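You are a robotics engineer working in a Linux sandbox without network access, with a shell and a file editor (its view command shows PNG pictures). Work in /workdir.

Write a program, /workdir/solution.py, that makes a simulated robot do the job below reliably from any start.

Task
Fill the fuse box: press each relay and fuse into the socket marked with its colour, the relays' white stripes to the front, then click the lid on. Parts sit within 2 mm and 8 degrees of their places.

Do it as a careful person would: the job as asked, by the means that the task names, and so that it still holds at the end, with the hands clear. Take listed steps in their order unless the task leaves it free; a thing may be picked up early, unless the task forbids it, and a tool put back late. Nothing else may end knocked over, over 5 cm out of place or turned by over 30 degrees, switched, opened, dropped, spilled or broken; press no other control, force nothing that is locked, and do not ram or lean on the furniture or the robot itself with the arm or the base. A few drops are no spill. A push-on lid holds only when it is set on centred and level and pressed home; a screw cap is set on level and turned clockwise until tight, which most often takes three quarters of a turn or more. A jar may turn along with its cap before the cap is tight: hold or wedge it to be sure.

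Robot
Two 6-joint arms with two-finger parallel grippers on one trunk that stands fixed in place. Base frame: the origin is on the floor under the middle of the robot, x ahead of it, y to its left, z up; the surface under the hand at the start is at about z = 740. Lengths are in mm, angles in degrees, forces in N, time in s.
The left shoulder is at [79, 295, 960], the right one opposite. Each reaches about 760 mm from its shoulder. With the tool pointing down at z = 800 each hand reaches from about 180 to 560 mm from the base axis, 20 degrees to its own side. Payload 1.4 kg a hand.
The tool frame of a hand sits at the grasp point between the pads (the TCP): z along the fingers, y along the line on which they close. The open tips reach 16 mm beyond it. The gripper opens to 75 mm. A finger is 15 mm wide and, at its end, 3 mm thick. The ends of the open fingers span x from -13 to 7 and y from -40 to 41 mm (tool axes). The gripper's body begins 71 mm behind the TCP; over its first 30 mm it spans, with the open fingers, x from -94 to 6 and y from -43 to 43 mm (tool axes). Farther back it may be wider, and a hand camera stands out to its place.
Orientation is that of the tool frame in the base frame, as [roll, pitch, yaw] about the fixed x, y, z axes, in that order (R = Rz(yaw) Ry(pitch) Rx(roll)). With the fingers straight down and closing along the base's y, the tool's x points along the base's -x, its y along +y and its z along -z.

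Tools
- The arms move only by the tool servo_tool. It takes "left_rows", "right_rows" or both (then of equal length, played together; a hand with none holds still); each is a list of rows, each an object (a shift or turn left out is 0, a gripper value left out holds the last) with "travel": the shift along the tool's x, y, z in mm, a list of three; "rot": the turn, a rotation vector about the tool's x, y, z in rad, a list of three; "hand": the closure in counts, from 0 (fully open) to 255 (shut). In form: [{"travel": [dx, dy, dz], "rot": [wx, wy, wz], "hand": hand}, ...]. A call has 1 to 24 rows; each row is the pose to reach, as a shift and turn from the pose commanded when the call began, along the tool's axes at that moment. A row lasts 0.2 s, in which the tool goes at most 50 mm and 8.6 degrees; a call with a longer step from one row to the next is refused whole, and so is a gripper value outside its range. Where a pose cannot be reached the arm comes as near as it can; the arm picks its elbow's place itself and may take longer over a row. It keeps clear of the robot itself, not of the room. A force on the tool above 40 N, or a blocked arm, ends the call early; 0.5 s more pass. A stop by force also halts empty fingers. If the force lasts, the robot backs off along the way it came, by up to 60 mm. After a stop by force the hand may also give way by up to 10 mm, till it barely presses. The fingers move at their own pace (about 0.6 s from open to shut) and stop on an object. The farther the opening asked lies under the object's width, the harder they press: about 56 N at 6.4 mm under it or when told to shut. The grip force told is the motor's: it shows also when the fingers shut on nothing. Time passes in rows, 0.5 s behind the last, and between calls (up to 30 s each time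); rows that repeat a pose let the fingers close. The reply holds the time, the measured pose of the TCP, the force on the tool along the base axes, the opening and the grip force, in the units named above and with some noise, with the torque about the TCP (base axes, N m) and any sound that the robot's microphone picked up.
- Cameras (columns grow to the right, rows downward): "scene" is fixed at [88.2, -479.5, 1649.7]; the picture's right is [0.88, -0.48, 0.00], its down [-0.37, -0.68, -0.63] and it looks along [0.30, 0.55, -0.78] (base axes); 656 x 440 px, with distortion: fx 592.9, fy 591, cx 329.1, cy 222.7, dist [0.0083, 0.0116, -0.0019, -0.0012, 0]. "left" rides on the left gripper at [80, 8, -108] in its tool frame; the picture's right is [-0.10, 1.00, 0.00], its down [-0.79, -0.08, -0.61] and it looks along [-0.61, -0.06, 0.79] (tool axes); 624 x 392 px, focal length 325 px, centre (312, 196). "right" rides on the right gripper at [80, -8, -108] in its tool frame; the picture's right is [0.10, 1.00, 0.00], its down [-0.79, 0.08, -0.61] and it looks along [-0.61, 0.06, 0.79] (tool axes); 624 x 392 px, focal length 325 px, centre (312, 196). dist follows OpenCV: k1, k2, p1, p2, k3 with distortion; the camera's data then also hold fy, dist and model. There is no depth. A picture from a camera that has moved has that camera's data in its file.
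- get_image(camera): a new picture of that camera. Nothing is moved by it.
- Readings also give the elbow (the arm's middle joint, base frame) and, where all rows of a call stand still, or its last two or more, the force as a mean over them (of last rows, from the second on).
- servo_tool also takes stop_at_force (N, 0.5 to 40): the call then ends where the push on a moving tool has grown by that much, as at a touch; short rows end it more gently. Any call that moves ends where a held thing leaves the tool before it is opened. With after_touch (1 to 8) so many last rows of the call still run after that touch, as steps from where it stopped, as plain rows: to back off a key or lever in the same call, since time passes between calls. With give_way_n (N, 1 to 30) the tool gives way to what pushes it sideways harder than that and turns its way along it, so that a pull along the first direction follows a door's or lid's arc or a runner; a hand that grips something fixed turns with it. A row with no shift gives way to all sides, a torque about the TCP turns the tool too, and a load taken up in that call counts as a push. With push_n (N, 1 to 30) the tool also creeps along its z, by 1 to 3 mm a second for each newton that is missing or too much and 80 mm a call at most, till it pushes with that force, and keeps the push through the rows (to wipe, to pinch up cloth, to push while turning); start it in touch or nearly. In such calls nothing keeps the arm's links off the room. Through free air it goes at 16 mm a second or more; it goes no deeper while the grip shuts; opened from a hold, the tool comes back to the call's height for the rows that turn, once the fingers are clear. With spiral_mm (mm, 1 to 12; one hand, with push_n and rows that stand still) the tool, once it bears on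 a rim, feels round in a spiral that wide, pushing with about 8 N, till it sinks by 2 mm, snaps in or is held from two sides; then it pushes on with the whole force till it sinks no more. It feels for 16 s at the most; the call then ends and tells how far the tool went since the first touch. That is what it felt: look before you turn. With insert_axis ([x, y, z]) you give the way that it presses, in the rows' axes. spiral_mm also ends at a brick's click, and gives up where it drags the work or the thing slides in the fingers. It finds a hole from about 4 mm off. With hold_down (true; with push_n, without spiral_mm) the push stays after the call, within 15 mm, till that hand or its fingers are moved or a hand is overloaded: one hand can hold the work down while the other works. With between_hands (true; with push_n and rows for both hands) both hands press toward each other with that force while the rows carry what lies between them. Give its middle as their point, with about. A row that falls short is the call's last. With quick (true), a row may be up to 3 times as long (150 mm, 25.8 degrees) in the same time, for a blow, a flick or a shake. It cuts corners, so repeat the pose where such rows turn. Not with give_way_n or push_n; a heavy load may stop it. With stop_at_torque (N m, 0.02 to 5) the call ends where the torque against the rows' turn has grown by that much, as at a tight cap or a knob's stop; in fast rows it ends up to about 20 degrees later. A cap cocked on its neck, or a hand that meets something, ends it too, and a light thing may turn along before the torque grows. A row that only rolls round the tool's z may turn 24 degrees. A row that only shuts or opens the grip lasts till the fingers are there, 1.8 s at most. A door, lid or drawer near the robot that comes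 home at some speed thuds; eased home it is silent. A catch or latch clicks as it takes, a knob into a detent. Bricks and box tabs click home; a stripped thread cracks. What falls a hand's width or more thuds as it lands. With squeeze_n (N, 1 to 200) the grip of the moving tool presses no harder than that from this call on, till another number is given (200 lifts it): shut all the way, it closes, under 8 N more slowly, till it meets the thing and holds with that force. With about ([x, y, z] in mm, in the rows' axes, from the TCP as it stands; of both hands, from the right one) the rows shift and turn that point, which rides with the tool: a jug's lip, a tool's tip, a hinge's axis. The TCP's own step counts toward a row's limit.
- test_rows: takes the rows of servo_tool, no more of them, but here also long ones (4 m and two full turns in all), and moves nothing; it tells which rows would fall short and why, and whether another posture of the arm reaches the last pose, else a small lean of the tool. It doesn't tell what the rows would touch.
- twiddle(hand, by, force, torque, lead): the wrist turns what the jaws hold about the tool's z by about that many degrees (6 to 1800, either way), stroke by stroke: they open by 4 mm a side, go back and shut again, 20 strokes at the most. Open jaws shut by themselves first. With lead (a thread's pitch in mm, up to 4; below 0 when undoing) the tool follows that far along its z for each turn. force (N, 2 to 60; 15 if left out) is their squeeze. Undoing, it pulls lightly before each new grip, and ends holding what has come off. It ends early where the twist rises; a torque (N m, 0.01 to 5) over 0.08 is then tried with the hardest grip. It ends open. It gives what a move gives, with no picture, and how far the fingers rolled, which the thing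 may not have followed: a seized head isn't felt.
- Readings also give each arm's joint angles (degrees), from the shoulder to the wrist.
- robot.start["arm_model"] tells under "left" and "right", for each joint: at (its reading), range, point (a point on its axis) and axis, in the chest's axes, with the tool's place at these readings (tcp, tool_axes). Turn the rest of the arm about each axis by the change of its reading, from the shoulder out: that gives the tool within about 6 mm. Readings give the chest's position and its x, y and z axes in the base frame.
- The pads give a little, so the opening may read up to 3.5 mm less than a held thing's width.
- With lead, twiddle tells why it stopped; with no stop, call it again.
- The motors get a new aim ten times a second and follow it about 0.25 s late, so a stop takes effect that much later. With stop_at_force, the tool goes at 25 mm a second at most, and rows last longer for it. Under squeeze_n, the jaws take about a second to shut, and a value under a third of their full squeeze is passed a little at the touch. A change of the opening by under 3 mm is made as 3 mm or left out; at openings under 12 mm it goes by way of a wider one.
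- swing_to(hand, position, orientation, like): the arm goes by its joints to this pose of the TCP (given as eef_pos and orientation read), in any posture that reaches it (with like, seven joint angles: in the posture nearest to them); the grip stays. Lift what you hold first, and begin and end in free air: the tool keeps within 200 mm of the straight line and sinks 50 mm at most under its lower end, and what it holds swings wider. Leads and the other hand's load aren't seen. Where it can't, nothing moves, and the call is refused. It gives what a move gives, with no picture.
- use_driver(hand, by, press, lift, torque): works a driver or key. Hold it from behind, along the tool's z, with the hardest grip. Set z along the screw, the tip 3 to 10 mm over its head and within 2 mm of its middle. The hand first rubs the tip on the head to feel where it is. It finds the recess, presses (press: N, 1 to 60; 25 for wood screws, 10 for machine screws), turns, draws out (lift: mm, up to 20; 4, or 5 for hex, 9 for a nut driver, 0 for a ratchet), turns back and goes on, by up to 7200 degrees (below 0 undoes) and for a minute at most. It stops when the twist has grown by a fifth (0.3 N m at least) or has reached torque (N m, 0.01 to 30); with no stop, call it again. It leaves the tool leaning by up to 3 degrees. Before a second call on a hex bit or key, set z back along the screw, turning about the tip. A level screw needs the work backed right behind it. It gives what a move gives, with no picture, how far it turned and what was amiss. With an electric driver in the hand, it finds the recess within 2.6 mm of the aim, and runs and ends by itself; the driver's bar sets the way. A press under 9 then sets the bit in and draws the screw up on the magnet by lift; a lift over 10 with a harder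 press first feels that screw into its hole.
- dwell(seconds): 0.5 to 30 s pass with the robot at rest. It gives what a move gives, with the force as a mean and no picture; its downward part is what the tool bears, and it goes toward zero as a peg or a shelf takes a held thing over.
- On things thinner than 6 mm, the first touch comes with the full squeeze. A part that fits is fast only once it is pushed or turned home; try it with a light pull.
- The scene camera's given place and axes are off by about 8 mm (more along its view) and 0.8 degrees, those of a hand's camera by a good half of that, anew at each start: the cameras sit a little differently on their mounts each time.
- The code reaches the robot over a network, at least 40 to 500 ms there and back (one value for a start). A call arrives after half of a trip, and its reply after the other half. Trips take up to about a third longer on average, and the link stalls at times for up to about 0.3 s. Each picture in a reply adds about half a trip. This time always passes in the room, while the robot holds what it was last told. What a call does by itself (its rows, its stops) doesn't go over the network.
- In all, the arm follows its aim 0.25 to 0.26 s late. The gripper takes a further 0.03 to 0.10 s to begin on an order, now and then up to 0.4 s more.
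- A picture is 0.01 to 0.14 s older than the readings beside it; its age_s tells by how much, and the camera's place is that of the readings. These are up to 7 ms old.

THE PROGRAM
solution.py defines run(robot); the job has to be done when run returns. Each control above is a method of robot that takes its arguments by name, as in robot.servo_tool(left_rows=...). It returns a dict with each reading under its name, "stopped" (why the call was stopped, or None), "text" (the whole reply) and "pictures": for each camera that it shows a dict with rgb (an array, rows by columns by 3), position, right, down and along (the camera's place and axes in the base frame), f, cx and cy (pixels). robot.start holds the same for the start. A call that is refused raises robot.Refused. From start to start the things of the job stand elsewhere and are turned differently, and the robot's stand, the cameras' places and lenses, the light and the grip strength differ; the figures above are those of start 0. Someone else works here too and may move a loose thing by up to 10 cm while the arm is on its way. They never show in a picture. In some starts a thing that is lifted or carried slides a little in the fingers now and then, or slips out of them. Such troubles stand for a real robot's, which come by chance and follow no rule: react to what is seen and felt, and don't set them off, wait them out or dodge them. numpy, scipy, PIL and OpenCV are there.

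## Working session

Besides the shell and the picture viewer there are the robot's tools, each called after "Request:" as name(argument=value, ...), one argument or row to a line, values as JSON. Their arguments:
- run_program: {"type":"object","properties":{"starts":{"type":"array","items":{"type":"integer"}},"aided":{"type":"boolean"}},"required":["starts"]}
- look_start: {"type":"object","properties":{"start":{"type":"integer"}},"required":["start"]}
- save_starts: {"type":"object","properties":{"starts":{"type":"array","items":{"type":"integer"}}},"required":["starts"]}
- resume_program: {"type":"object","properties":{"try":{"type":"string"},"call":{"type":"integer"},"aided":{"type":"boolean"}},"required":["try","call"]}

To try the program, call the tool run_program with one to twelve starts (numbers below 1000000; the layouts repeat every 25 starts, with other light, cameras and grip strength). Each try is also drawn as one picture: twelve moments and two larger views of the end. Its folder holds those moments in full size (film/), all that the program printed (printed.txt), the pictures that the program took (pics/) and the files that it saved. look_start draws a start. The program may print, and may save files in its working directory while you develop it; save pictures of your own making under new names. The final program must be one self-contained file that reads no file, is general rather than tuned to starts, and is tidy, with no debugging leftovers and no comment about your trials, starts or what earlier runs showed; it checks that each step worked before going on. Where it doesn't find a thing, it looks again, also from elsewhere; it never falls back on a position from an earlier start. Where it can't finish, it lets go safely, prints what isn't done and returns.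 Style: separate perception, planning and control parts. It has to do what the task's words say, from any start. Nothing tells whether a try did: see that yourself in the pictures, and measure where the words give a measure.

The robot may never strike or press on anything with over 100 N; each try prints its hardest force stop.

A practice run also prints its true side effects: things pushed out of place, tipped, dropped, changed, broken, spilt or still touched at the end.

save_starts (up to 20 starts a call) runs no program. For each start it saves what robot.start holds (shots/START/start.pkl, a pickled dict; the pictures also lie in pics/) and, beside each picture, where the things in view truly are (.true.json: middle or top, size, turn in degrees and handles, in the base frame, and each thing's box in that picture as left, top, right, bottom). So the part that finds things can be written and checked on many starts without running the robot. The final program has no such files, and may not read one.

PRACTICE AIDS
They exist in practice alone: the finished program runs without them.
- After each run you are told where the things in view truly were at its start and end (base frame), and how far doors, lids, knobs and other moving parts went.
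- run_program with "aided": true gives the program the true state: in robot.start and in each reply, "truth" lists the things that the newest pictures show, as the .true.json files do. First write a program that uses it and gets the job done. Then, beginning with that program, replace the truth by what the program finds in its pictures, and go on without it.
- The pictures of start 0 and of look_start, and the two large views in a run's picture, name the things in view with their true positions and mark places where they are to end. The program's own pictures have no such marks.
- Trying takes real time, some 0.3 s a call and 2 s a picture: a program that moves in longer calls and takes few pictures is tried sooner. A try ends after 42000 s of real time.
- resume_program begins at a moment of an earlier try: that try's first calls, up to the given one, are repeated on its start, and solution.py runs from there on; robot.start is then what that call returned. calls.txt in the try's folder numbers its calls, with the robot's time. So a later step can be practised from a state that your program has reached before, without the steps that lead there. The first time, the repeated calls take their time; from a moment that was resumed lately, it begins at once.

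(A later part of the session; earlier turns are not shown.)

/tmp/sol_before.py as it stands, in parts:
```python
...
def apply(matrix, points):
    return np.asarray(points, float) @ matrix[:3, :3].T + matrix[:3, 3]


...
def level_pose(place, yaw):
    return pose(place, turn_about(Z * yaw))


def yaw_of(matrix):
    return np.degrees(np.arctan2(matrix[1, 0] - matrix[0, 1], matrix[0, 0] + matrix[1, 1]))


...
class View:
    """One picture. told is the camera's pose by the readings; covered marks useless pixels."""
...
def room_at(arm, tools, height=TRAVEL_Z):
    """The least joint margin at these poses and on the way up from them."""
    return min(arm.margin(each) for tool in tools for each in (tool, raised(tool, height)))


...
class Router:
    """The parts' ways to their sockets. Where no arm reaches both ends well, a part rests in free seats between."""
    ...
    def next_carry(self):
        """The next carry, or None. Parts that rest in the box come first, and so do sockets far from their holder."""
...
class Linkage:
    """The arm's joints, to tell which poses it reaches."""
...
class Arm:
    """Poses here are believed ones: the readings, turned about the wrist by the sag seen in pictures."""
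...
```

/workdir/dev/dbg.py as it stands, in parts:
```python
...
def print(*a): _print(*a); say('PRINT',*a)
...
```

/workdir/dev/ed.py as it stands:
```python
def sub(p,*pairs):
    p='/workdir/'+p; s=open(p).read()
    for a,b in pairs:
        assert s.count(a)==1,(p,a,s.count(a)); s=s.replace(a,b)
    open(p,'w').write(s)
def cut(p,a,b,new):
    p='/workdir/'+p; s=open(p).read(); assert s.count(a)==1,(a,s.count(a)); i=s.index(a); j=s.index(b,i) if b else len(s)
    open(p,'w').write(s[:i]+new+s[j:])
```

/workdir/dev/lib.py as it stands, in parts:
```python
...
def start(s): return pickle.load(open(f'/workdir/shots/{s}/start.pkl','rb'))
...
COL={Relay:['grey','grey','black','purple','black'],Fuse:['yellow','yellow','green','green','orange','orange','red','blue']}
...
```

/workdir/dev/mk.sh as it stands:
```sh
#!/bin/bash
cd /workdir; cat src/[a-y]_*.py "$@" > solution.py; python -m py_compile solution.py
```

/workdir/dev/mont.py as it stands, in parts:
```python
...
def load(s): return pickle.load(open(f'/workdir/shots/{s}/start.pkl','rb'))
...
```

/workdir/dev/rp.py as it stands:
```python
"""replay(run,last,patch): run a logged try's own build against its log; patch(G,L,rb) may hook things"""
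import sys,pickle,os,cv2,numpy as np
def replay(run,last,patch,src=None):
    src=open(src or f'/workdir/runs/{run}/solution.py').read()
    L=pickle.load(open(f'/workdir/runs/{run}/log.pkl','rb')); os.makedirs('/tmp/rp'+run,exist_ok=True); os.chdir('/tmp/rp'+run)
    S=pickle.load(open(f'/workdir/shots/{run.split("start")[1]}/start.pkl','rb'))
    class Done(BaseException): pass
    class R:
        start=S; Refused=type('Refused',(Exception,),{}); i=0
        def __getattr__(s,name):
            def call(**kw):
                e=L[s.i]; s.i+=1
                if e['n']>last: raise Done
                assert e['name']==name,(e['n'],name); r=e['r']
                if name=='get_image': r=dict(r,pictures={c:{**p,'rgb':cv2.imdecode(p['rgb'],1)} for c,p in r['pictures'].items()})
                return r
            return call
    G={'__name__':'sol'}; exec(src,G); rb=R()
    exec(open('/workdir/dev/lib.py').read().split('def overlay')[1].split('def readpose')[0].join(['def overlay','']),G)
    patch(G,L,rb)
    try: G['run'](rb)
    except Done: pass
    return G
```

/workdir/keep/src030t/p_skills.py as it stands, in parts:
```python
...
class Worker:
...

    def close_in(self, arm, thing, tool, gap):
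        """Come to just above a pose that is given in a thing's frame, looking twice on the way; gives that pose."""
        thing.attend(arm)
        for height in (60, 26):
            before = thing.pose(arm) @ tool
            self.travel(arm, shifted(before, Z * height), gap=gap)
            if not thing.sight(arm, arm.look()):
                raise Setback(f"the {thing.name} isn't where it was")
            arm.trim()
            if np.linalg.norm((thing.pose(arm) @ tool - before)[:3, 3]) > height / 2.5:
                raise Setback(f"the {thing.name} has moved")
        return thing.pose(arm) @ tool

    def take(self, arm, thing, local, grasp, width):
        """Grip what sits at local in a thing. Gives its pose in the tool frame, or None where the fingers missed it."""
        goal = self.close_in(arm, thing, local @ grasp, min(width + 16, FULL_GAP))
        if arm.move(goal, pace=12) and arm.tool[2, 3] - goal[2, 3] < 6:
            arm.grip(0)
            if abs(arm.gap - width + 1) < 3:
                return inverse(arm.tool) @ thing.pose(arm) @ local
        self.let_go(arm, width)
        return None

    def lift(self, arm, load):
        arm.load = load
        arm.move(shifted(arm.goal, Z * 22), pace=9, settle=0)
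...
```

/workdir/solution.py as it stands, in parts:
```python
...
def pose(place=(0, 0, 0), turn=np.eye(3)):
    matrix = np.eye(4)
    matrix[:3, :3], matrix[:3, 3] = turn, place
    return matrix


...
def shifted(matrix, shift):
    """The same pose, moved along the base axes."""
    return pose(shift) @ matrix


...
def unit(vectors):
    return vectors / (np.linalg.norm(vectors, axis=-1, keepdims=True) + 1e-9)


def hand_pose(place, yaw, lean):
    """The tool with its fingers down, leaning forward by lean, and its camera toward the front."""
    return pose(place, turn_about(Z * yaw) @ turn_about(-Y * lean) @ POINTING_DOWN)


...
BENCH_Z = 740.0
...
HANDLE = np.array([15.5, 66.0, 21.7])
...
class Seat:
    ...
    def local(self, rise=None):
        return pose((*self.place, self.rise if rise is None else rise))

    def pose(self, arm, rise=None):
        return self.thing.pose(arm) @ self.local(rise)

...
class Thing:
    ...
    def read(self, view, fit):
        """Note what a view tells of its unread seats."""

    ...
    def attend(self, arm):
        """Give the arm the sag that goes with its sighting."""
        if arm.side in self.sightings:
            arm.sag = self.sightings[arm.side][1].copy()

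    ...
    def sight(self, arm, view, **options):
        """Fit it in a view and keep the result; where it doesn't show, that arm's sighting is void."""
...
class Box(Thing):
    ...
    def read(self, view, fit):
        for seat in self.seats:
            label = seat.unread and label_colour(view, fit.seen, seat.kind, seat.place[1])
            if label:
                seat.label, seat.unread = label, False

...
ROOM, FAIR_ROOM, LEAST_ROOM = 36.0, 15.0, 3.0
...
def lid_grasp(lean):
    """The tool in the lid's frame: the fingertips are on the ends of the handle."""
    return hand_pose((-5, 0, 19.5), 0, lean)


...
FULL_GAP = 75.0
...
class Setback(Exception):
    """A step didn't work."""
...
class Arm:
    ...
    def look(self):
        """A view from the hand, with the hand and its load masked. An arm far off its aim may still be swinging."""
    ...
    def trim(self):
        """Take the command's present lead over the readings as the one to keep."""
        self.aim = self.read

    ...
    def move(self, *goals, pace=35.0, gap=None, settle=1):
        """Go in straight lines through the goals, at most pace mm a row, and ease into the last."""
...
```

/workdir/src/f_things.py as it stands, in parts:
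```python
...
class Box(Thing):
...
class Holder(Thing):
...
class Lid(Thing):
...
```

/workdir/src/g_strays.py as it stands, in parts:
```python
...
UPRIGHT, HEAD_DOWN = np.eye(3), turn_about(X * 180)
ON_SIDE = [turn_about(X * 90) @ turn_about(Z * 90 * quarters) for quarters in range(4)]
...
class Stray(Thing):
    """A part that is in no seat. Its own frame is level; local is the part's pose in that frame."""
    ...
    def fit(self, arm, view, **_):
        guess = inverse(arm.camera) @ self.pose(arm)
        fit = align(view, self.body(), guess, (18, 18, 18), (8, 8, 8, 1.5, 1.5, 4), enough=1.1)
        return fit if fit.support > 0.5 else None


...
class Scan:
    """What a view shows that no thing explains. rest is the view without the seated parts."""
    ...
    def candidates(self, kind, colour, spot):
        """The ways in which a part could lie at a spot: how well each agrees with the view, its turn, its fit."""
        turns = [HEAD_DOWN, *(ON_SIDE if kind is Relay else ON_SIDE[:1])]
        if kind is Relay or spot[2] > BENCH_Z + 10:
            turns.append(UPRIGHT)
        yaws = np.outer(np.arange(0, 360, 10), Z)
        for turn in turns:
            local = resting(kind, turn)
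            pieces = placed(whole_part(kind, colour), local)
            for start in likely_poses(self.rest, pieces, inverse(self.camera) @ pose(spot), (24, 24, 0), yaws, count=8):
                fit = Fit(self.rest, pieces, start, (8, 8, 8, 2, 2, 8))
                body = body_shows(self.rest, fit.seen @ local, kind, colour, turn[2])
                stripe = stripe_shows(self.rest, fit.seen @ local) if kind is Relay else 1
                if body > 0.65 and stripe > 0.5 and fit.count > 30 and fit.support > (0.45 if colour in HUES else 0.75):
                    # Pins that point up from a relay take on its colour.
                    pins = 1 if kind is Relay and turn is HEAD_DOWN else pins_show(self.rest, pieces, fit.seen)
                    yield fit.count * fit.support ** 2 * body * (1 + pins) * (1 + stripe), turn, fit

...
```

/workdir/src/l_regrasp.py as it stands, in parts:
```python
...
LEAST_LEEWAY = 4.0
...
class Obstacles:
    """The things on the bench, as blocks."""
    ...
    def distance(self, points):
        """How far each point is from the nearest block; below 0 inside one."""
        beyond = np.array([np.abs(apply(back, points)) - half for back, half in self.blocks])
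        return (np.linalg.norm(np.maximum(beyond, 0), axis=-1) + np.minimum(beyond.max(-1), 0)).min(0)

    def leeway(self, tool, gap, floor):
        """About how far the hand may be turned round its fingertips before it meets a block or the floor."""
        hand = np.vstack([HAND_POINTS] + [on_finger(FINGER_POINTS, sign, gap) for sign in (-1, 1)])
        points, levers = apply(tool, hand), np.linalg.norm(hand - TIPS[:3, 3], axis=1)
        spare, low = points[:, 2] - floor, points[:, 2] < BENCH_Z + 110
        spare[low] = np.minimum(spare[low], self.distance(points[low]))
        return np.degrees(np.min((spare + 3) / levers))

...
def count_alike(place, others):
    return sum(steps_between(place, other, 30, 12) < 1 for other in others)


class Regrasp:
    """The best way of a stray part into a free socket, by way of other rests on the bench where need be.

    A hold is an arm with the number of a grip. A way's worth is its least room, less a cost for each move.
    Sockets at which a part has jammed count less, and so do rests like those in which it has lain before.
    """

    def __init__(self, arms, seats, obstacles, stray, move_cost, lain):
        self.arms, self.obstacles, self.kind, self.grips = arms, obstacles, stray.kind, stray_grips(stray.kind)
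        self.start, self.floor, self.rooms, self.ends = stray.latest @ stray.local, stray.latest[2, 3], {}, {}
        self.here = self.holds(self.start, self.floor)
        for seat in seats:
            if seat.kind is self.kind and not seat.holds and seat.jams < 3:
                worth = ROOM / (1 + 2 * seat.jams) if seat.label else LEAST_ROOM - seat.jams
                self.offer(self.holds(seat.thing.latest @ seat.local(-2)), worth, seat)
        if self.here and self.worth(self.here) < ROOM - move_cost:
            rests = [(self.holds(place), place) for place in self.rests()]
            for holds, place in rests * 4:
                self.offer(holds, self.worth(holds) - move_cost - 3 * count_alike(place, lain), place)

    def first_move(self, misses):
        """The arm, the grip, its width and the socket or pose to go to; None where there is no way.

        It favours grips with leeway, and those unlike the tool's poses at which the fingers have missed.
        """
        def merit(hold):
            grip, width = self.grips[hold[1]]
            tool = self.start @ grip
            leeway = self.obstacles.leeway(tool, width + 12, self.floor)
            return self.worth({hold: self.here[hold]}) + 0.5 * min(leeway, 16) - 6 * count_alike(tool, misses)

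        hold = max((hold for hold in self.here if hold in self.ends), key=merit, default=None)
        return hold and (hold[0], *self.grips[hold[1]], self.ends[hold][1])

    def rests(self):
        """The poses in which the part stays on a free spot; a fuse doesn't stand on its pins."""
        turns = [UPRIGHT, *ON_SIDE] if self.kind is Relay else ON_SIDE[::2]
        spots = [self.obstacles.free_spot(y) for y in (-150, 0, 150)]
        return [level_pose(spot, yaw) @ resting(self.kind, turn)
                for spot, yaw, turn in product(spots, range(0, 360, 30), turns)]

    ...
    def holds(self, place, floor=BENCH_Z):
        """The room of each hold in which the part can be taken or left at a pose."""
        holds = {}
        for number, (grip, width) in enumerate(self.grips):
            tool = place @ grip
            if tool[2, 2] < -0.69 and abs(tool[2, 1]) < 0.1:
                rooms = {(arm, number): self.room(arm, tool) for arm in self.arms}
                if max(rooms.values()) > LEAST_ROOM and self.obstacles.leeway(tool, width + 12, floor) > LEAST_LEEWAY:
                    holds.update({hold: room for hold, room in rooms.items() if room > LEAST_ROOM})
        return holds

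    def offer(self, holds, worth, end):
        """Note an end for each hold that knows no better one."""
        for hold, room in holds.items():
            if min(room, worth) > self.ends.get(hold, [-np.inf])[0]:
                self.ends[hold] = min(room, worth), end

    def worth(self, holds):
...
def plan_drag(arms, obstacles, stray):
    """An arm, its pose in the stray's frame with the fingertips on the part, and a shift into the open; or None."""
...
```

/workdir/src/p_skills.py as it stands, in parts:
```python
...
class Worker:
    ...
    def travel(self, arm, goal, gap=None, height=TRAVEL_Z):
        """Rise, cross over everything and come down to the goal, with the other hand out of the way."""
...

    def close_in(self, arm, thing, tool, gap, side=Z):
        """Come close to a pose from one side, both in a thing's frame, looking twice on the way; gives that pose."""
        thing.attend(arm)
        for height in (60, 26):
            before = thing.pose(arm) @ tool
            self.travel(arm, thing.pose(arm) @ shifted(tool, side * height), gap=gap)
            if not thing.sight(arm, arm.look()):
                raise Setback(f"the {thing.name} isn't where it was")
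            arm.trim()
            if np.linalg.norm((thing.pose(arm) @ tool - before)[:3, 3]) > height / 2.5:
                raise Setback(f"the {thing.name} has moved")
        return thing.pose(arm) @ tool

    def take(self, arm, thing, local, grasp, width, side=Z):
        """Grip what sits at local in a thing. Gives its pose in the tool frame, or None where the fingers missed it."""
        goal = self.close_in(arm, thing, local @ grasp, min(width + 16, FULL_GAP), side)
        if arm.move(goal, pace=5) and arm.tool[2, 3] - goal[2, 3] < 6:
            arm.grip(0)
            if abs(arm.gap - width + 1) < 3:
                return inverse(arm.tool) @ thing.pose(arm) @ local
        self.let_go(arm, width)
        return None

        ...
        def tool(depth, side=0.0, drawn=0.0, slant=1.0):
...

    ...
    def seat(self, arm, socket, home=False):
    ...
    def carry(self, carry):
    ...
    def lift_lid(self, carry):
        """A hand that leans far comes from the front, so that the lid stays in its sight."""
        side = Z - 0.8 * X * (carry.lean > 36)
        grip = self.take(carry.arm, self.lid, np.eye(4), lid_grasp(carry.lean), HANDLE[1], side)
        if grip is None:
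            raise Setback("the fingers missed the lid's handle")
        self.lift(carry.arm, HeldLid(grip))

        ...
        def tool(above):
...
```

```bash
cd /workdir && cat > dev/t128.py <<'EOF'
"""collect the fuse identifications of a run: view, camera, spot, truth"""
from rp import replay
import numpy as np, pickle, sys, re
run=sys.argv[1]; OUT=[]
last=max([int(m.group(1)) for l in open(f'/workdir/runs/{run}/trace.txt') if (m:=re.match(r'\[(\d+) .*STRAY \w+ fuse \(',l))] or [0])
if len(sys.argv)>2: last=min(last,int(sys.argv[2]))
def patch(G,L,rb):
    S=G['Scan']; old=S.candidates
    def cand(s,kind,colour,spot):
        out=list(old(s,kind,colour,spot))
        if kind.name=='fuse':
            d=dict(s.rest.__dict__); d['rgb']=d['rgb'].astype(np.float16)
            OUT.append(dict(run=run,n=rb.i,colour=colour,spot=spot,camera=s.camera,view=d,
                cands=[(sc,t,f.seen,f.support,f.count) for sc,t,f in out],truth=[t for t in L[rb.i-1]['r'].get('truth') or [] if t['name']==colour+' fuse']))
        return out
    S.candidates=cand
try:
    if last: replay(run,last,patch)
except AssertionError as e: print('diverged',e)
pickle.dump(OUT,open(f'/tmp/fid_{run}.pkl','wb')); print(run,last,len(OUT))
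EOF
grep -h "END cpu" runs/051*/trace.txt; df -h /tmp | tail -1; free -g | head -2
```

```text
[1064 2342s] END cpu 454 pictures 339
[565 1363s] END cpu 235 pictures 174
[936 2634s] END cpu 907 pictures 299
[890 2671s] END cpu 812 pictures 292
[1599 4732s] END cpu 1559 pictures 544
[1003 2523s] END cpu 635 pictures 340
[745 1576s] END cpu 334 pictures 241
[979 2224s] END cpu 461 pictures 304
/dev/vda        252G   23G   60G  28% /
               total        used        free      shared  buff/cache   available
Mem:               3           0           3           0           0           3
```

```bash
cd /workdir/dev && (for r in "051_start149 620" "051_start151 420" "051_start148 9999" "046_start129 9999"; do python t128.py $r; done > /tmp/c1.txt 2>&1 &) ; (for r in "051_start154 9999" "051_start153 500" "051_start135 9999" "040_start118 9999"; do python t128.py $r; done > /tmp/c2.txt 2>&1 &) ; cd /workdir
python - <<'EOF'
exec(open('dev/ed.py').read())
sub('src/l_regrasp.py',
('''    A hold is an arm with the number of a grip. A way's worth is its least room, less a cost for each move.
    Sockets at which a part has jammed count less, and so do rests like those in which it has lain before.
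    """
''','''    A hold is an arm with the number of a grip. A way's worth is its least room, less a cost for each move.
    Holders' slots cost extra; so do seats at which a part has jammed and rests like those in which it has lain.
    """
    COST_OF_SLOT, COST_OF_JAM, COST_OF_REPEAT = 6, 12, 3
'''),
('''                worth = ROOM / (1 + 2 * seat.jams) if seat.label else LEAST_ROOM - seat.jams
                self.offer(self.holds(seat.thing.latest @ seat.local(-2)), worth, seat)
''','''                cost = self.COST_OF_JAM * seat.jams + (0 if seat.label else self.COST_OF_SLOT)
                self.offer(self.holds(seat.thing.latest @ seat.local(-2)), ROOM, cost, seat)
'''),
('''                self.offer(holds, self.worth(holds) - move_cost - 3 * count_alike(place, lain), place)
''','''                self.offer(holds, self.worth(holds), move_cost + self.COST_OF_REPEAT * count_alike(place, lain), place)
'''),
('''                if max(rooms.values()) > LEAST_ROOM and self.obstacles.leeway(tool, width + 12, floor) > LEAST_LEEWAY:
''','''                leeways = (self.obstacles.leeway(tool, gap, floor) for gap in (width + 12, width - 6))
                if max(rooms.values()) > LEAST_ROOM and all(leeway > LEAST_LEEWAY for leeway in leeways):
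'''),
('''    def offer(self, holds, worth, end):
        """Note an end for each hold that knows no better one."""
        for hold, room in holds.items():
            if min(room, worth) > self.ends.get(hold, [-np.inf])[0]:
                self.ends[hold] = min(room, worth), end
''','''    def offer(self, holds, onward, cost, end):
        """Note an end for each hold that knows no better one; onward is the worth of the way from there."""
        for hold, room in holds.items():
            worth = min(room, onward) - cost
            if worth > self.ends.get(hold, [-np.inf])[0]:
                self.ends[hold] = worth, end
'''),
('''    """The best way of a stray part into a free socket, by way of other rests on the bench where need be.''',
 '''    """The best way of a stray part into a free seat, by way of other rests on the bench where need be.'''),
('''and the socket or pose to go to''','''and the seat or pose to go to'''),
('''a fuse doesn't stand on its pins."""''','''a fuse on its pins might topple."""'''),
)
sub('src/g_strays.py',
('''        turns = [HEAD_DOWN, *(ON_SIDE if kind is Relay else ON_SIDE[:1])]
        if kind is Relay or spot[2] > BENCH_Z + 10:
            turns.append(UPRIGHT)
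        yaws = np.outer(np.arange(0, 360, 10), Z)
        for turn in turns:
''','''        yaws = np.outer(np.arange(0, 360, 10), Z)
        for turn in (HEAD_DOWN, *(ON_SIDE if kind is Relay else ON_SIDE[:1]), UPRIGHT):
'''),
('(18, 18, 18), (8, 8, 8, 1.5, 1.5, 4)','(30, 30, 18), (8, 8, 8, 1.5, 1.5, 4)'))
cut('src/p_skills.py','    def close_in(','        if arm.move(goal, pace=5) and','''    def close_in(self, arm, thing, tool, gap):
        """Come close to a pose in a thing's frame, looking till the thing is where it is thought; gives that pose.

        A hand that leans far doesn't see what is straight below it, so it comes in more along its fingers.
        """
        way_out = Z - 0.8 * unit(tool[:3, 2] * (1, 1, 0)) * (tool[2, 0] < -0.6)
        thing.attend(arm)
        planned = thing.pose(arm) @ tool
        for height in (60, 26, 26, 26):
            before = thing.pose(arm) @ tool
            self.travel(arm, thing.pose(arm) @ shifted(tool, way_out * height), gap=gap)
            if not thing.sight(arm, arm.look()):
                raise Setback(f"the {thing.name} isn't where it was")
            arm.trim()
            goal = thing.pose(arm) @ tool
            if np.linalg.norm((goal - planned)[:3, 3]) > 38:
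                break
            if height < 60 and np.linalg.norm((goal - before)[:3, 3]) < 10:
                return goal
        raise Setback(f"the {thing.name} has moved")

    def take(self, arm, thing, local, grasp, width):
        """Grip what sits at local in a thing. Gives its pose in the tool frame, or None where the fingers missed it."""
        goal = self.close_in(arm, thing, local @ grasp, min(width + 16, FULL_GAP))
''')
sub('src/p_skills.py',
('''        """A hand that leans far comes from the front, so that the lid stays in its sight."""
        side = Z - 0.8 * X * (carry.lean > 36)
        grip = self.take(carry.arm, self.lid, np.eye(4), lid_grasp(carry.lean), HANDLE[1], side)
''','''        grip = self.take(carry.arm, self.lid, np.eye(4), lid_grasp(carry.lean), HANDLE[1])
'''))
EOF
dev/mk.sh; awk 'length>120' solution.py; python -c "
exec(open('/workdir/solution.py').read())
for l in (36,38,41,-45): print(l, hand_pose((0,0,0),0,l)[2,0], hand_pose((0,0,0),0,l)[:3,2])"
```

```text
36 -0.587785252292473 [ 0.58778525  0.         -0.80901699]
38 -0.6156614753256584 [ 0.61566148  0.         -0.78801075]
41 -0.6560590289905072 [ 0.65605903  0.         -0.75470958]
-45 0.7071067811865476 [-0.70710678  0.         -0.70710678]
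```

```bash
cd /workdir && python -c "
import pickle
L=pickle.load(open('dev/layouts.pkl','rb')); print(type(L), L[0] if not isinstance(L,dict) else list(L.items())[0])"; sed -n 1,30p dev/t91.py; cat /tmp/c1.txt /tmp/c2.txt
```

```text
<class 'dict'> (0, {'relay holder': array([[ 9.13545458e-01, -4.06736643e-01,  0.00000000e+00,
         4.46492818e+02],
       [ 4.06736643e-01,  9.13545458e-01,  0.00000000e+00,
         4.33795363e+02],
       [ 0.00000000e+00,  0.00000000e+00,  1.00000000e+00,
         7.60000000e+02],
       [ 0.00000000e+00,  0.00000000e+00,  0.00000000e+00,
         1.00000000e+00]]), 'relay holder holds': ['grey', 'grey', 'black', 'purple', 'black'], 'fuse holder': array([[ 9.99847695e-01, -1.74524064e-02,  0.00000000e+00,
         5.09208633e+02],
       [ 1.74524064e-02,  9.99847695e-01,  0.00000000e+00,
        -1.82495611e+02],
       [ 0.00000000e+00,  0.00000000e+00,  1.00000000e+00,
         7.60000000e+02],
       [ 0.00000000e+00,  0.00000000e+00,  0.00000000e+00,
         1.00000000e+00]]), 'fuse holder holds': ['yellow', 'yellow', 'green', 'green', 'orange', 'orange', 'red', 'blue'], 'lid': array([[ 9.98629535e-01,  5.23359562e-02,  0.00000000e+00,
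         6.20000000e+02],
       [-5.23359562e-02,  9.98629535e-01,  0.00000000e+00,
         4.28000000e+02],
       [ 0.00000000e+00,  0.00000000e+00,  1.00000000e+00,
         7.85000000e+02],
       [ 0.00000000e+00,  0.00000000e+00,  0.00000000e+00,
         1.00000000e+00]]), 'box': array([[  1.        ,   0.        ,   0.        , 520.5       ],
       [  0.        ,   1.        ,   0.        , 137.59461913],
       [  0.        ,   0.        ,   1.        , 776.        ],
       [  0.        ,   0.        ,   0.        ,   1.        ]])})
from lib import *
LAY=pickle.load(open('layouts.pkl','rb'))
G=dict(globals()); exec(open('/tmp/k_old.py').read(),G)
class A:
    def __init__(s,S,side): s.side=side; s.linkage=Linkage(S,side); s.sag=2.0*Y
    heading=Arm.heading; sagged=Arm.sagged; margin=Arm.margin
def world(s):
    S=start(s); L=LAY[s]; arms=[A(S,'left'),A(S,'right')]
    box=Box(); box.latest=L['box']
    for seat,c in zip(box.seats,['grey','black','purple','black','grey','orange','yellow','blue','green','red','yellow','orange','green']): seat.label=c
    hs=[Holder(Relay),Holder(Fuse)]
    for h in hs:
        h.latest=L[h.name]
        for seat,c in zip(h.seats,L[h.name+' holds']): seat.holds=c or None
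    return arms,box,hs
def flow(s,plan):
    arms,box,hs=world(s); out=[]
    while c:=plan(arms,box,hs):
        col=c.source.holds; c.source.holds=None; c.socket.holds=col; c.socket.fast=col==c.socket.label
        out.append((c.arm.side[0],c.lean,round(c.room),c.socket.thing is box))
        if len(out)>60: break
    return out,sum(x.done for x in box.seats)
if __name__=='__main__':
  for s in range(int(sys.argv[1]),25,2):
    t=time.time(); o,do=flow(s,G['plan_next']); t1=time.time(); n,dn=flow(s,lambda *a: Router(*a).next_carry()); t2=time.time()
    # worst case: last part
    worst=[]
    arms,box,hs=world(s)
    for h in hs:
        R=Router(arms,box,hs)
```

```bash
cd /workdir/dev && cat > t129.py <<'EOF'
"""simulate flat-fuse recovery over layouts and fill stages"""
from lib import *
LAY=pickle.load(open('layouts.pkl','rb'))
class A:
    def __init__(s,S,side): s.side=side; s.linkage=Linkage(S,side); s.sag=2.0*Y
    heading=Arm.heading; sagged=Arm.sagged; margin=Arm.margin
def world(s):
    S=start(s); L=LAY[s]; arms=[A(S,'left'),A(S,'right')]
    box=Box(); box.latest=L['box']; lid=Lid(); lid.latest=L['lid']
    for seat,c in zip(box.seats,['grey','black','purple','black','grey','orange','yellow','blue','green','red','yellow','orange','green']): seat.label=c
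    hs=[Holder(Relay),Holder(Fuse)]
    for h in hs:
        h.latest=L[h.name]
        for seat,c in zip(h.seats,COL[h.kind]): seat.holds=c
    return arms,box,hs,lid
def desc(t):
    f=np.cross(t[:3,1],Z); return 'y%.0f l%.0f'%(np.degrees(np.arctan2(f[1],f[0])),np.degrees(np.arcsin(t[:3,2]@unit(f))))
def do(c):
    col=c.source.holds; c.source.holds=None; c.socket.holds=col; c.socket.fast=col==c.socket.label
def case(s,k,rng):
    arms,box,hs,lid=world(s); n=0
    while c:=Router(arms,box,hs).next_carry():
        if c.source.kind is Fuse and c.source.thing is not box:
            n+=1
            if n==k: colour=c.source.holds; c.source.holds=None; break
        do(c)
    ob=Obstacles([box,*hs,lid])
    while True:
        p=np.array([rng.uniform(330,480),rng.uniform(hs[1].latest[1,3],box.latest[1,3]+100),740])
        if ob.distance(p[None]+Z*4)[0]>30: break
    place=level_pose(p,rng.uniform(0,360)); out=[]; lain=[]; t=time.time()
    for step in range(7):
        st=Stray(Fuse,colour,ON_SIDE[0],place); lain.append(place@st.local)
        r=Regrasp(arms,box.seats+hs[1].seats,ob,st,8+2*(2*step+2),lain); m=r.first_move([])
        if not m:
            d=plan_drag(arms,ob,st)
            if not d: out.append('STUCK'); break
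            out.append('drag'); place=shifted(place,d[2]); continue
        if isinstance(m[3],Seat):
            e=m[3]; e.holds=colour; T=e.thing.latest@e.local(-2)@m[1]
            out.append('%s %s %s%s room %.0f/%.0f lw %.0f'%(m[0].side[0],desc(T),'box' if e.label else 'slot',str(e).split()[2],r.room(m[0],r.start@m[1]),r.room(m[0],T),ob.leeway(T,24,740)))
            while c:=Router(arms,box,hs).next_carry(): do(c)
            out.append('done %d'%sum(x.done for x in box.seats)); break
        out.append('rest'+m[0].side[0])
        e=m[3]; pins=-e[:3,2]; mid=apply(e,Z*11); y0=np.degrees(np.arctan2(*(-st.local[:2,2])[::-1]))
        place=level_pose((*(mid[:2]+rng.normal(0,4,2)),740),np.degrees(np.arctan2(pins[1],pins[0]))-y0+rng.normal(0,2))
    else: out.append('LOOP')
    print(s,'fuse',k,'box y %.0f'%box.latest[1,3],'holder',hs[1].latest[:2,3].round(),'%.0f'%yaw_of(hs[1].latest),'|',' > '.join(out),'%.0fs'%(time.time()-t),flush=True)
if __name__=='__main__':
    for s in range(int(sys.argv[1]),25,2):
        rng=np.random.default_rng(s)
        for k in map(int,sys.argv[2:]): case(s,k,rng)
EOF
sleep 540; cat /tmp/c1.txt /tmp/c2.txt
```

```text
Setback: the blue fuse has moved.
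Setback: the blue fuse has moved.
Setback: the blue fuse has moved.
Setback: the blue fuse has moved.
Setback: the blue fuse doesn't go into fuse place 3 of the fuse box.
Setback: the blue fuse doesn't go into fuse place 3 of the fuse box.
Setback: the blue fuse has moved.
051_start149 620 17
Setback: the blue fuse has moved.
Setback: the blue fuse doesn't go into fuse place 3 of the fuse box.
Setback: the blue fuse doesn't go into fuse place 3 of the fuse box.
051_start151 420 6
Setback: the yellow fuse isn't where it was.
Setback: the green fuse doesn't go into fuse place 4 of the fuse box.
051_start154 516 12
Setback: the blue fuse isn't where it was.
Setback: the blue fuse has moved.
Setback: the blue fuse doesn't go into fuse place 3 of the fuse box.
Setback: the blue fuse has moved.
Setback: the green fuse has moved.
Setback: the fingers missed the green fuse.
Setback: the green fuse has moved.
Setback: the fingers missed the green fuse.
Setback: the green fuse has moved.
Setback: the red fuse has moved.
051_start153 500 13
```

```bash
cd /workdir/dev && cat > t130.py <<'EOF'
"""fuse identification with the present source against the logged result"""
from lib import *
CASES=[o for f in sorted(glob.glob('/tmp/fid_*.pkl')) for o in pickle.load(open(f,'rb'))]
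def view_of(o):
    v=View.__new__(View); v.__dict__.update(o['view']); v.rgb=v.rgb.astype(np.float32); return v
for i,o in enumerate(CASES):
    v=view_of(o); old=max(o['cands'],key=lambda c:c[0],default=None); sc=Scan.__new__(Scan); sc.rest=v; sc.camera=o['camera']
    C=list(sc.candidates(Fuse,o['colour'],o['spot']))
    best={u:max([round(c[0]) for c in C if round(c[1][2,2])==u],default=0) for u in (-1,0,1)}
    t=min(o['truth'],key=lambda t:np.linalg.norm(np.array(t['centre'][:2])-o['spot'][:2]),default=None)
    if t and np.linalg.norm(np.array(t['centre'][:2])-o['spot'][:2])>45: t=None
    print(i,o['run'],o['n'],o['colour'],'old',old and int(round(old[1][2,2])),best,'true',t and (t['tilt'],t['centre'][2]),flush=True)
EOF
sleep 420; cat /tmp/c1.txt /tmp/c2.txt | grep -v Setback; pgrep -f t128
```

```text
051_start149 620 17
051_start151 420 6
051_start148 501 12
046_start129 77 5
051_start154 516 12
051_start153 500 13
051_start135 895 17
18277
```

```bash
cd /workdir/dev && timeout 570 python t130.py 2>&1 | cut -c1-120
```

```text
0 046_start129 20 orange old 0 {-1: 26, 0: 153, 1: 0} true (90, 744.0)
1 046_start129 33 orange old 0 {-1: 37, 0: 184, 1: 60} true (90, 744.0)
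2 046_start129 51 orange old 0 {-1: 0, 0: 300, 1: 0} true (90, 744.0)
3 046_start129 62 orange old 0 {-1: 0, 0: 304, 1: 0} true (90, 744.0)
4 046_start129 77 orange old 0 {-1: 0, 0: 261, 1: 0} true (90, 744.0)
5 051_start135 274 blue old 0 {-1: 17, 0: 320, 1: 0} true (90, 744.0)
6 051_start135 290 blue old 0 {-1: 0, 0: 198, 1: 0} true (90, 744.0)
7 051_start135 356 blue old 0 {-1: 0, 0: 320, 1: 0} true (90, 744.0)
8 051_start135 373 blue old 0 {-1: 0, 0: 73, 1: 48} true (90, 744.0)
9 051_start135 439 blue old 0 {-1: 0, 0: 320, 1: 0} true (90, 744.0)
10 051_start135 528 green old 0 {-1: 18, 0: 308, 1: 0} true (90, 744.0)
11 051_start135 544 green old 0 {-1: 0, 0: 146, 1: 0} true (90, 744.0)
12 051_start135 599 green old 0 {-1: 0, 0: 320, 1: 0} true (90, 744.0)
13 051_start135 607 green old 0 {-1: 0, 0: 316, 1: 0} true (90, 744.0)
14 051_start135 623 green old 0 {-1: 0, 0: 316, 1: 0} true (90, 744.0)
15 051_start135 678 green old 0 {-1: 0, 0: 316, 1: 0} true (90, 744.0)
16 051_start135 714 green old 0 {-1: 37, 0: 150, 1: 59} true (90, 744.0)
17 051_start135 780 green old 0 {-1: 0, 0: 235, 1: 0} true (90, 744.0)
18 051_start135 797 green old 0 {-1: 0, 0: 86, 1: 53} true (90, 744.0)
19 051_start135 871 red old 0 {-1: 0, 0: 308, 1: 0} true (90, 744.0)
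20 051_start135 879 red old 0 {-1: 0, 0: 316, 1: 0} true (90, 744.0)
21 051_start135 895 red old 0 {-1: 21, 0: 175, 1: 0} true (90, 744.0)
22 051_start148 165 orange old -1 {-1: 71, 0: 0, 1: 154} true (0, 757.0)
23 051_start148 180 orange old -1 {-1: 75, 0: 0, 1: 147} true (0, 757.0)
24 051_start148 195 orange old -1 {-1: 57, 0: 0, 1: 154} true (0, 757.0)
25 051_start148 203 orange old -1 {-1: 65, 0: 0, 1: 147} true (0, 757.0)
26 051_start148 218 orange old -1 {-1: 71, 0: 0, 1: 140} true (0, 757.0)
27 051_start148 233 orange old -1 {-1: 61, 0: 0, 1: 140} true (0, 757.0)
28 051_start148 290 blue old 0 {-1: 20, 0: 183, 1: 0} true (90, 744.0)
29 051_start148 307 blue old 0 {-1: 0, 0: 257, 1: 0} true (90, 753.0)
30 051_start148 358 green old 0 {-1: 20, 0: 172, 1: 0} true (90, 744.0)
31 051_start148 375 green old 0 {-1: 0, 0: 183, 1: 0} true (90, 753.0)
32 051_start148 484 orange old 0 {-1: 18, 0: 169, 1: 60} true (90, 744.0)
33 051_start148 501 orange old 0 {-1: 0, 0: 95, 1: 50} true (90, 744.0)
34 051_start149 254 blue old 0 {-1: 0, 0: 265, 1: 0} true (90, 744.0)
35 051_start149 262 blue old 0 {-1: 0, 0: 296, 1: 0} true (90, 744.0)
36 051_start149 278 blue old 0 {-1: 0, 0: 189, 1: 0} true (90, 744.0)
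37 051_start149 293 blue old 0 {-1: 15, 0: 293, 1: 0} true (90, 744.0)
38 051_start149 303 blue old 0 {-1: 0, 0: 304, 1: 0} true (90, 744.0)
39 051_start149 311 blue old 0 {-1: 0, 0: 297, 1: 0} true (90, 744.0)
40 051_start149 419 blue old 0 {-1: 16, 0: 308, 1: 0} true (90, 744.0)
41 051_start149 485 blue old 0 {-1: 0, 0: 324, 1: 0} true (90, 744.0)
42 051_start149 550 blue old -1 {-1: 63, 0: 0, 1: 141} true (0, 757.0)
43 051_start149 550 blue old -1 {-1: 63, 0: 0, 1: 141} true (0, 757.0)
44 051_start149 563 blue old -1 {-1: 71, 0: 0, 1: 141} true (0, 757.0)
45 051_start149 576 blue old -1 {-1: 75, 0: 0, 1: 158} true (0, 757.0)
46 051_start149 576 blue old -1 {-1: 51, 0: 0, 1: 158} true (0, 757.0)
47 051_start149 589 blue old -1 {-1: 61, 0: 0, 1: 158} true (0, 757.0)
48 051_start149 602 blue old -1 {-1: 61, 0: 0, 1: 158} true (0, 757.0)
49 051_start149 602 blue old -1 {-1: 65, 0: 0, 1: 158} true (0, 757.0)
50 051_start149 615 blue old -1 {-1: 63, 0: 0, 1: 158} true (0, 757.0)
51 051_start151 233 blue old 0 {-1: 0, 0: 312, 1: 0} true (90, 744.0)
52 051_start151 241 blue old 0 {-1: 0, 0: 308, 1: 0} true (90, 744.0)
53 051_start151 256 blue old 0 {-1: 0, 0: 308, 1: 0} true (90, 744.0)
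54 051_start151 322 blue old 0 {-1: 20, 0: 316, 1: 0} true (90, 744.0)
55 051_start151 339 blue old 0 {-1: 0, 0: 264, 1: 0} true (90, 744.0)
56 051_start151 405 blue old 0 {-1: 0, 0: 312, 1: 0} true (90, 744.0)
57 051_start153 248 blue old 0 {-1: 0, 0: 234, 1: 0} true (90, 744.0)
58 051_start153 254 blue old 0 {-1: 0, 0: 320, 1: 0} true (90, 744.0)
59 051_start153 262 blue old 0 {-1: 0, 0: 183, 1: 0} true (90, 744.0)
60 051_start153 279 blue old 0 {-1: 0, 0: 136, 1: 44} true (90, 744.0)
61 051_start153 344 blue old 0 {-1: 0, 0: 316, 1: 0} true (90, 744.0)
62 051_start153 352 blue old 0 {-1: 0, 0: 320, 1: 0} true (90, 744.0)
63 051_start153 379 green old 0 {-1: 0, 0: 167, 1: 0} true (90, 744.0)
64 051_start153 396 green old 0 {-1: 40, 0: 148, 1: 56} true (76, 745.0)
65 051_start153 402 green old 0 {-1: 38, 0: 100, 1: 77} true (76, 745.0)
66 051_start153 413 green old 0 {-1: 26, 0: 91, 1: 62} true (76, 745.0)
67 051_start153 419 green old 0 {-1: 33, 0: 106, 1: 68} true (76, 745.0)
68 051_start153 430 green old 0 {-1: 40, 0: 99, 1: 71} true (76, 745.0)
69 051_start153 493 red old 0 {-1: 0, 0: 300, 1: 0} true (90, 744.0)
70 051_start154 20 orange old 0 {-1: 19, 0: 157, 1: 0} true (90, 744.0)
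71 051_start154 33 orange old 0 {-1: 24, 0: 168, 1: 40} true (90, 744.0)
72 051_start154 64 orange old 0 {-1: 0, 0: 234, 1: 0} true (90, 744.0)
73 051_start154 245 yellow old 0 {-1: 0, 0: 296, 1: 0} true (90, 744.0)
74 051_start154 261 yellow old -1 {-1: 17, 0: 0, 1: 0} true (90, 744.0)
75 051_start154 267 yellow old None {-1: 0, 0: 0, 1: 0} true (90, 744.0)
76 051_start154 270 yellow old 0 {-1: 62, 0: 245, 1: 47} true (90, 744.0)
77 051_start154 339 blue old 0 {-1: 0, 0: 296, 1: 0} true (90, 744.0)
78 051_start154 355 blue old 0 {-1: 25, 0: 264, 1: 72} true (90, 744.0)
79 051_start154 436 green old 0 {-1: 0, 0: 300, 1: 0} true (90, 744.0)
80 051_start154 452 green old 0 {-1: 23, 0: 227, 1: 63} true (90, 744.0)
81 051_start154 516 green old 0 {-1: 15, 0: 241, 1: 0} true (90, 744.0)
```

```bash
cd /workdir && grep -E "^\[(29[0-9]|30[0-9]|31[0-9]|32[0-9]) " runs/051_start148/trace.txt | cut -c1-230 | head -40; (cd dev; python t129.py 0 3 8 > /tmp/s0.txt 2>&1 &) ; (cd dev; python t129.py 1 3 8 > /tmp/s1.txt 2>&1 &)
```

```text
[290 706s]   identify [ 340.49 -429.73  740.  ] [ 340.3  -431.23  741.4     0.      0.     39.38]
[290 706s] STRAY blue fuse (array([ 340.3 , -431.23,  741.4 ,    0.  ,    0.  ,   39.38]), 'pins', array([-0.63,  0.77, -0.  ])) [([332.0, -426.0, 744.0], 128.0, 90)]
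[290 706s] REGRASP ('right', 30.0, 'yaw -51 lean -7', 'leeway 16.5', '->', (array([359.53, -75.5 , 744.5 ]), array([ 0.87, -0.5 , -0.  ]), 'yaw 150 lean -7'), '-9.0')
[292 724s]   see blue fuse right [ 341.79 -431.1   732.18   -0.      0.     40.96] sup 0.76 56 sag [ 0.44 -1.98]
[292 724s]    truth stray ([332.0, -426.0, 744.0], 128.0, 90) believed [ 337.86 -426.57  736.68]
[294 727s]   see blue fuse right [ 339.59 -428.49  736.94   -0.      0.     40.45] sup 0.70 66 sag [ 0.48 -1.75]
[294 727s]    truth stray ([332.0, -426.0, 744.0], 128.0, 90) believed [ 335.7  -423.93  741.44]
[296 732s]   took [ 0.27  0.59  0.16 -0.33 -0.1  -0.07] gap 28.9
[307 760s]   identify [355.67 -74.93 740.  ] [ 349.98  -76.8   749.15   -0.     -0.   -118.8 ]
[307 760s] STRAY blue fuse (array([ 349.98,  -76.8 ,  749.15,   -0.  ,   -0.  , -118.8 ]), 'pins', array([ 0.88, -0.48, -0.  ])) [([349.0, -82.0, 753.0], -132.0, 90)]
[307 760s] REGRASP ('right', 30.0, 'yaw -29 lean 45', 'leeway 6.6', '->', 'fuse place 2 of the fuse holder', '3.0')
[309 778s]   see blue fuse right [ 354.78  -77.47  753.47    0.      0.   -118.94] sup 0.97 57 sag [-1.21 -2.56]
[309 778s]    truth stray ([349.0, -82.0, 753.0], -132.0, 90) believed [360.03 -80.37 757.97]
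[311 780s]   see blue fuse right [ 353.64  -75.22  752.26    0.     -0.   -119.96] sup 0.96 52 sag [-0.71 -2.99]
[311 780s]    truth stray ([349.0, -82.0, 753.0], -132.0, 90) believed [358.84 -78.21 756.76]
[313 785s]   took [-0.9   0.04  1.05 -0.16  0.21 -0.32] gap 28.1
[317 795s]   held [0. 0. 0. 0. 0. 0.] sup 0.71 63
[317 795s]   see fuse holder right [ 401.   -247.48  759.05    0.      0.     38.03] sup 0.97 274 sag [ 0.29 -3.96]
[317 795s]    truth held ([350.0, -262.0, 796.0], -53.0, 2) believed [-35.36  19.82  38.19] [ 0.34 -1.88  0.42] []
[319 798s]   held [0. 0. 0. 0. 0. 0.] sup 0.70 62
[319 798s]   see fuse holder right [ 401.35 -246.2   758.92   -0.     -0.     38.12] sup 0.97 240 sag [ 0.31 -4.13]
[319 798s]    truth held ([355.0, -256.0, 784.0], -53.0, 4) believed [-28.3   21.22  26.16] [ 0.14 -4.64  0.42] []
[322 809s]   held [0. 0. 0. 0. 0. 0.] sup 0.61 54
[322 809s]   inbox [-28.38  23.4    7.56  -1.05  -0.68   0.15] F [ 0.3  2.5 -1.8] lead [-0.48  0.56 -0.9 ]
[322 809s]    truth in ([354.0, -255.0, 771.0], -54.0, 0) believed [-28.44  23.49  12.56] [-1.05 -0.68  0.15]
[322 809s] ENTRY fuse right swept 1.5 [-5.   0.6] [ 0.62  0.4   7.56 -1.05 -0.68  0.15]
[325 813s]   see fuse holder right [ 401.82 -247.48  759.7     0.      0.     38.03] sup 0.96 302 sag [ 0.09 -4.11]
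[325 813s]   seat fuse place 2 of the fuse holder (None) blue rise 0.2 False
[325 813s] CARRY right blue from fuse holder (-29, 23) to fuse place 3 of the fuse box lean 28 room 36
[327 819s]   see fuse holder right [ 400.85 -252.85  757.27   -0.     -0.     38.56] sup 0.89 347 sag [ 0.66 -2.26]
[329 822s]   see fuse holder right [ 399.97 -252.74  756.46   -0.     -0.     38.54] sup 0.87 404 sag [ 0.66 -2.15]
```

```bash
sleep 575; cat /tmp/s0.txt /tmp/s1.txt
```

```text
0 fuse 3 box y 138 holder [ 509. -182.] 1 | drag > drag > drag > drag > drag > drag > drag > LOOP 86s
0 fuse 8 box y 138 holder [ 509. -182.] 1 | drag > drag > drag > drag > drag > drag > drag > LOOP 90s
2 fuse 3 box y 79 holder [ 422. -176.] -14 | drag > drag > drag > drag > drag > drag > drag > LOOP 82s
2 fuse 8 box y 79 holder [ 422. -176.] -14 | drag > drag > drag > drag > drag > drag > drag > LOOP 85s
4 fuse 3 box y 85 holder [352. -88.] 31 | restl > r y121 l-45 slot6 room 15/10 lw 10 > done 13 36s
4 fuse 8 box y 85 holder [352. -88.] 31 | restl > r y121 l-45 slot3 room 51/24 lw 8 > done 13 31s
6 fuse 3 box y 34 holder [ 343. -208.] -10 | drag > drag > drag > drag > drag > drag > drag > LOOP 116s
1 fuse 3 box y 24 holder [ 553. -239.] -7 | drag > drag > drag > drag > drag > drag > drag > LOOP 84s
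1 fuse 8 box y 24 holder [ 553. -239.] -7 | drag > drag > drag > drag > drag > drag > drag > LOOP 90s
3 fuse 3 box y 60 holder [ 363. -160.] 22 | restl > r y112 l-45 slot2 room 55/21 lw 10 > done 13 24s
3 fuse 8 box y 60 holder [ 363. -160.] 22 | restl > r y112 l-45 slot3 room 50/29 lw 8 > done 13 15s
5 fuse 3 box y 45 holder [ 346. -252.] -23 | drag > drag > drag > drag > drag > drag > drag > LOOP 82s
5 fuse 8 box y 45 holder [ 346. -252.] -23 | restr > r y67 l-45 slot3 room 41/10 lw 8 > done 13 23s
7 fuse 3 box y 37 holder [ 488. -290.] -17 | drag > drag > drag > drag > drag > drag > drag > LOOP 121s
```

```bash
pkill -f t129; cd /workdir/dev && cat > t131.py <<'EOF'
from t129 import *
arms,box,hs,lid=world(0); arm=arms[1]
for x in (350,420,500,580):
  for yaw,lean in ((90,-45),(-90,45),(-90,-45),(90,45),(90,-30),(-90,30),(90,30),(-90,-30)):
    print('x',x,'yaw %4d lean %4d'%(yaw,lean),'z dir',hand_pose((0,0,0),yaw,lean)[:3,2],' '.join('%4.0f'%room_at(arm,[hand_pose((x,y,790),yaw,lean)]) for y in range(-400,201,50)))
  print()
print(list(range(-400,201,50))); print(arm.linkage.limits)
EOF
python t131.py
```

```text
x 350 yaw   90 lean  -45 z dir [-0.   -0.71 -0.71]   41   40   30   22   13    4   -7  -90  -90  -90  -90  -90  -90
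x 350 yaw  -90 lean   45 z dir [ 0.   -0.71 -0.71]   32   18    5   -6  -14  -21  -26  -31  -90  -90  -90  -90  -90
x 350 yaw  -90 lean  -45 z dir [-0.    0.71 -0.71]   13   22   30   40   41   28   14    2   -8  -16  -23  -28  -32
x 350 yaw   90 lean   45 z dir [ 0.    0.71 -0.71]  -14   -6    5   18   32   43   44   47   53   56   59   38   13
x 350 yaw   90 lean  -30 z dir [-0.   -0.5  -0.87]   33   43   37   31   24   17    9   -2  -90  -90  -90  -90  -90
x 350 yaw  -90 lean   30 z dir [ 0.   -0.5  -0.87]   40   29   18    7   -2  -10  -16  -22  -26  -90  -90  -90  -90
x 350 yaw   90 lean   30 z dir [ 0.    0.5  -0.87]   -2    7   18   29   40   47   51   57   59   58   55   37   12
x 350 yaw  -90 lean  -30 z dir [-0.    0.5  -0.87]   24   31   37   43   33   22   11    1   -7  -14  -20  -25  -28

x 420 yaw   90 lean  -45 z dir [-0.   -0.71 -0.71]   39   35   25   16    6   -5  -90  -90  -90  -90  -90  -90  -90
x 420 yaw  -90 lean   45 z dir [ 0.   -0.71 -0.71]   31   20    9   -0   -8  -15  -20  -90  -90  -90  -90  -90  -90
x 420 yaw  -90 lean  -45 z dir [-0.    0.71 -0.71]    6   16   25   35   39   28   17    6   -3  -10  -17  -22  -26
x 420 yaw   90 lean   45 z dir [ 0.    0.71 -0.71]   -8   -0    9   20   31   42   46   48   51   53   56   38   13
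x 420 yaw   90 lean  -30 z dir [-0.   -0.5  -0.87]   32   38   32   26   18   10   -1  -90  -90  -90  -90  -90  -90
x 420 yaw  -90 lean   30 z dir [ 0.   -0.5  -0.87]   38   29   20   11    3   -4  -10  -15  -90  -90  -90  -90  -90
x 420 yaw   90 lean   30 z dir [ 0.    0.5  -0.87]    3   11   20   29   38   47   49   50   50   48   43   24  -90
x 420 yaw  -90 lean  -30 z dir [-0.    0.5  -0.87]   18   26   32   38   32   23   14    6   -2   -8  -14  -18  -23

x 500 yaw   90 lean  -45 z dir [-0.   -0.71 -0.71]   33   24   14    3  -90  -90  -90  -90  -90  -90  -90  -90  -90
x 500 yaw  -90 lean   45 z dir [ 0.   -0.71 -0.71]   30   21   12    4   -5  -90  -90  -90  -90  -90  -90  -90  -90
x 500 yaw  -90 lean  -45 z dir [-0.    0.71 -0.71]  -90    3   14   24   33   28   19   10    2   -5  -11  -16  -20
x 500 yaw   90 lean   45 z dir [ 0.    0.71 -0.71]   -5    4   12   21   30   40   45   47   49   51   45  -90  -90
x 500 yaw   90 lean  -30 z dir [-0.   -0.5  -0.87]   31   28   22   14    4  -90  -90  -90  -90  -90  -90  -90  -90
x 500 yaw  -90 lean   30 z dir [ 0.   -0.5  -0.87]   32   28   21   14    7    1  -90  -90  -90  -90  -90  -90  -90
x 500 yaw   90 lean   30 z dir [ 0.    0.5  -0.87]    7   14   21   28   32   35   36   36   34   23  -90  -90  -90
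x 500 yaw  -90 lean  -30 z dir [-0.    0.5  -0.87]    4   14   22   28   31   24   16    9    3   -3   -8  -13  -90

x 580 yaw   90 lean  -45 z dir [-0.   -0.71 -0.71]   10  -90  -90  -90  -90  -90  -90  -90  -90  -90  -90  -90  -90
x 580 yaw  -90 lean   45 z dir [ 0.   -0.71 -0.71]   10  -90  -90  -90  -90  -90  -90  -90  -90  -90  -90  -90  -90
x 580 yaw  -90 lean  -45 z dir [-0.    0.71 -0.71]  -90  -90  -90  -90   10   21   20   13    6   -1  -90  -90  -90
x 580 yaw   90 lean   45 z dir [ 0.    0.71 -0.71]  -90  -90  -90  -90   10   17   22    6  -90  -90  -90  -90  -90
x 580 yaw   90 lean  -30 z dir [-0.   -0.5  -0.87]   11  -90  -90  -90  -90  -90  -90  -90  -90  -90  -90  -90  -90
x 580 yaw  -90 lean   30 z dir [ 0.   -0.5  -0.87]    4  -90  -90  -90  -90  -90  -90  -90  -90  -90  -90  -90  -90
x 580 yaw   90 lean   30 z dir [ 0.    0.5  -0.87]  -90  -90  -90  -90    4  -90  -90  -90  -90  -90  -90  -90  -90
x 580 yaw  -90 lean  -30 z dir [-0.    0.5  -0.87]  -90  -90  -90  -90   11   17   18   12  -90  -90  -90  -90  -90

[-400, -350, -300, -250, -200, -150, -100, -50, 0, 50, 100, 150, 200]
[[-148.  173.]
 [ -88.  118.]
 [   2.  175.]
 [ -88.   88.]
 [   2.  178.]
 [-118.  118.]]
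```

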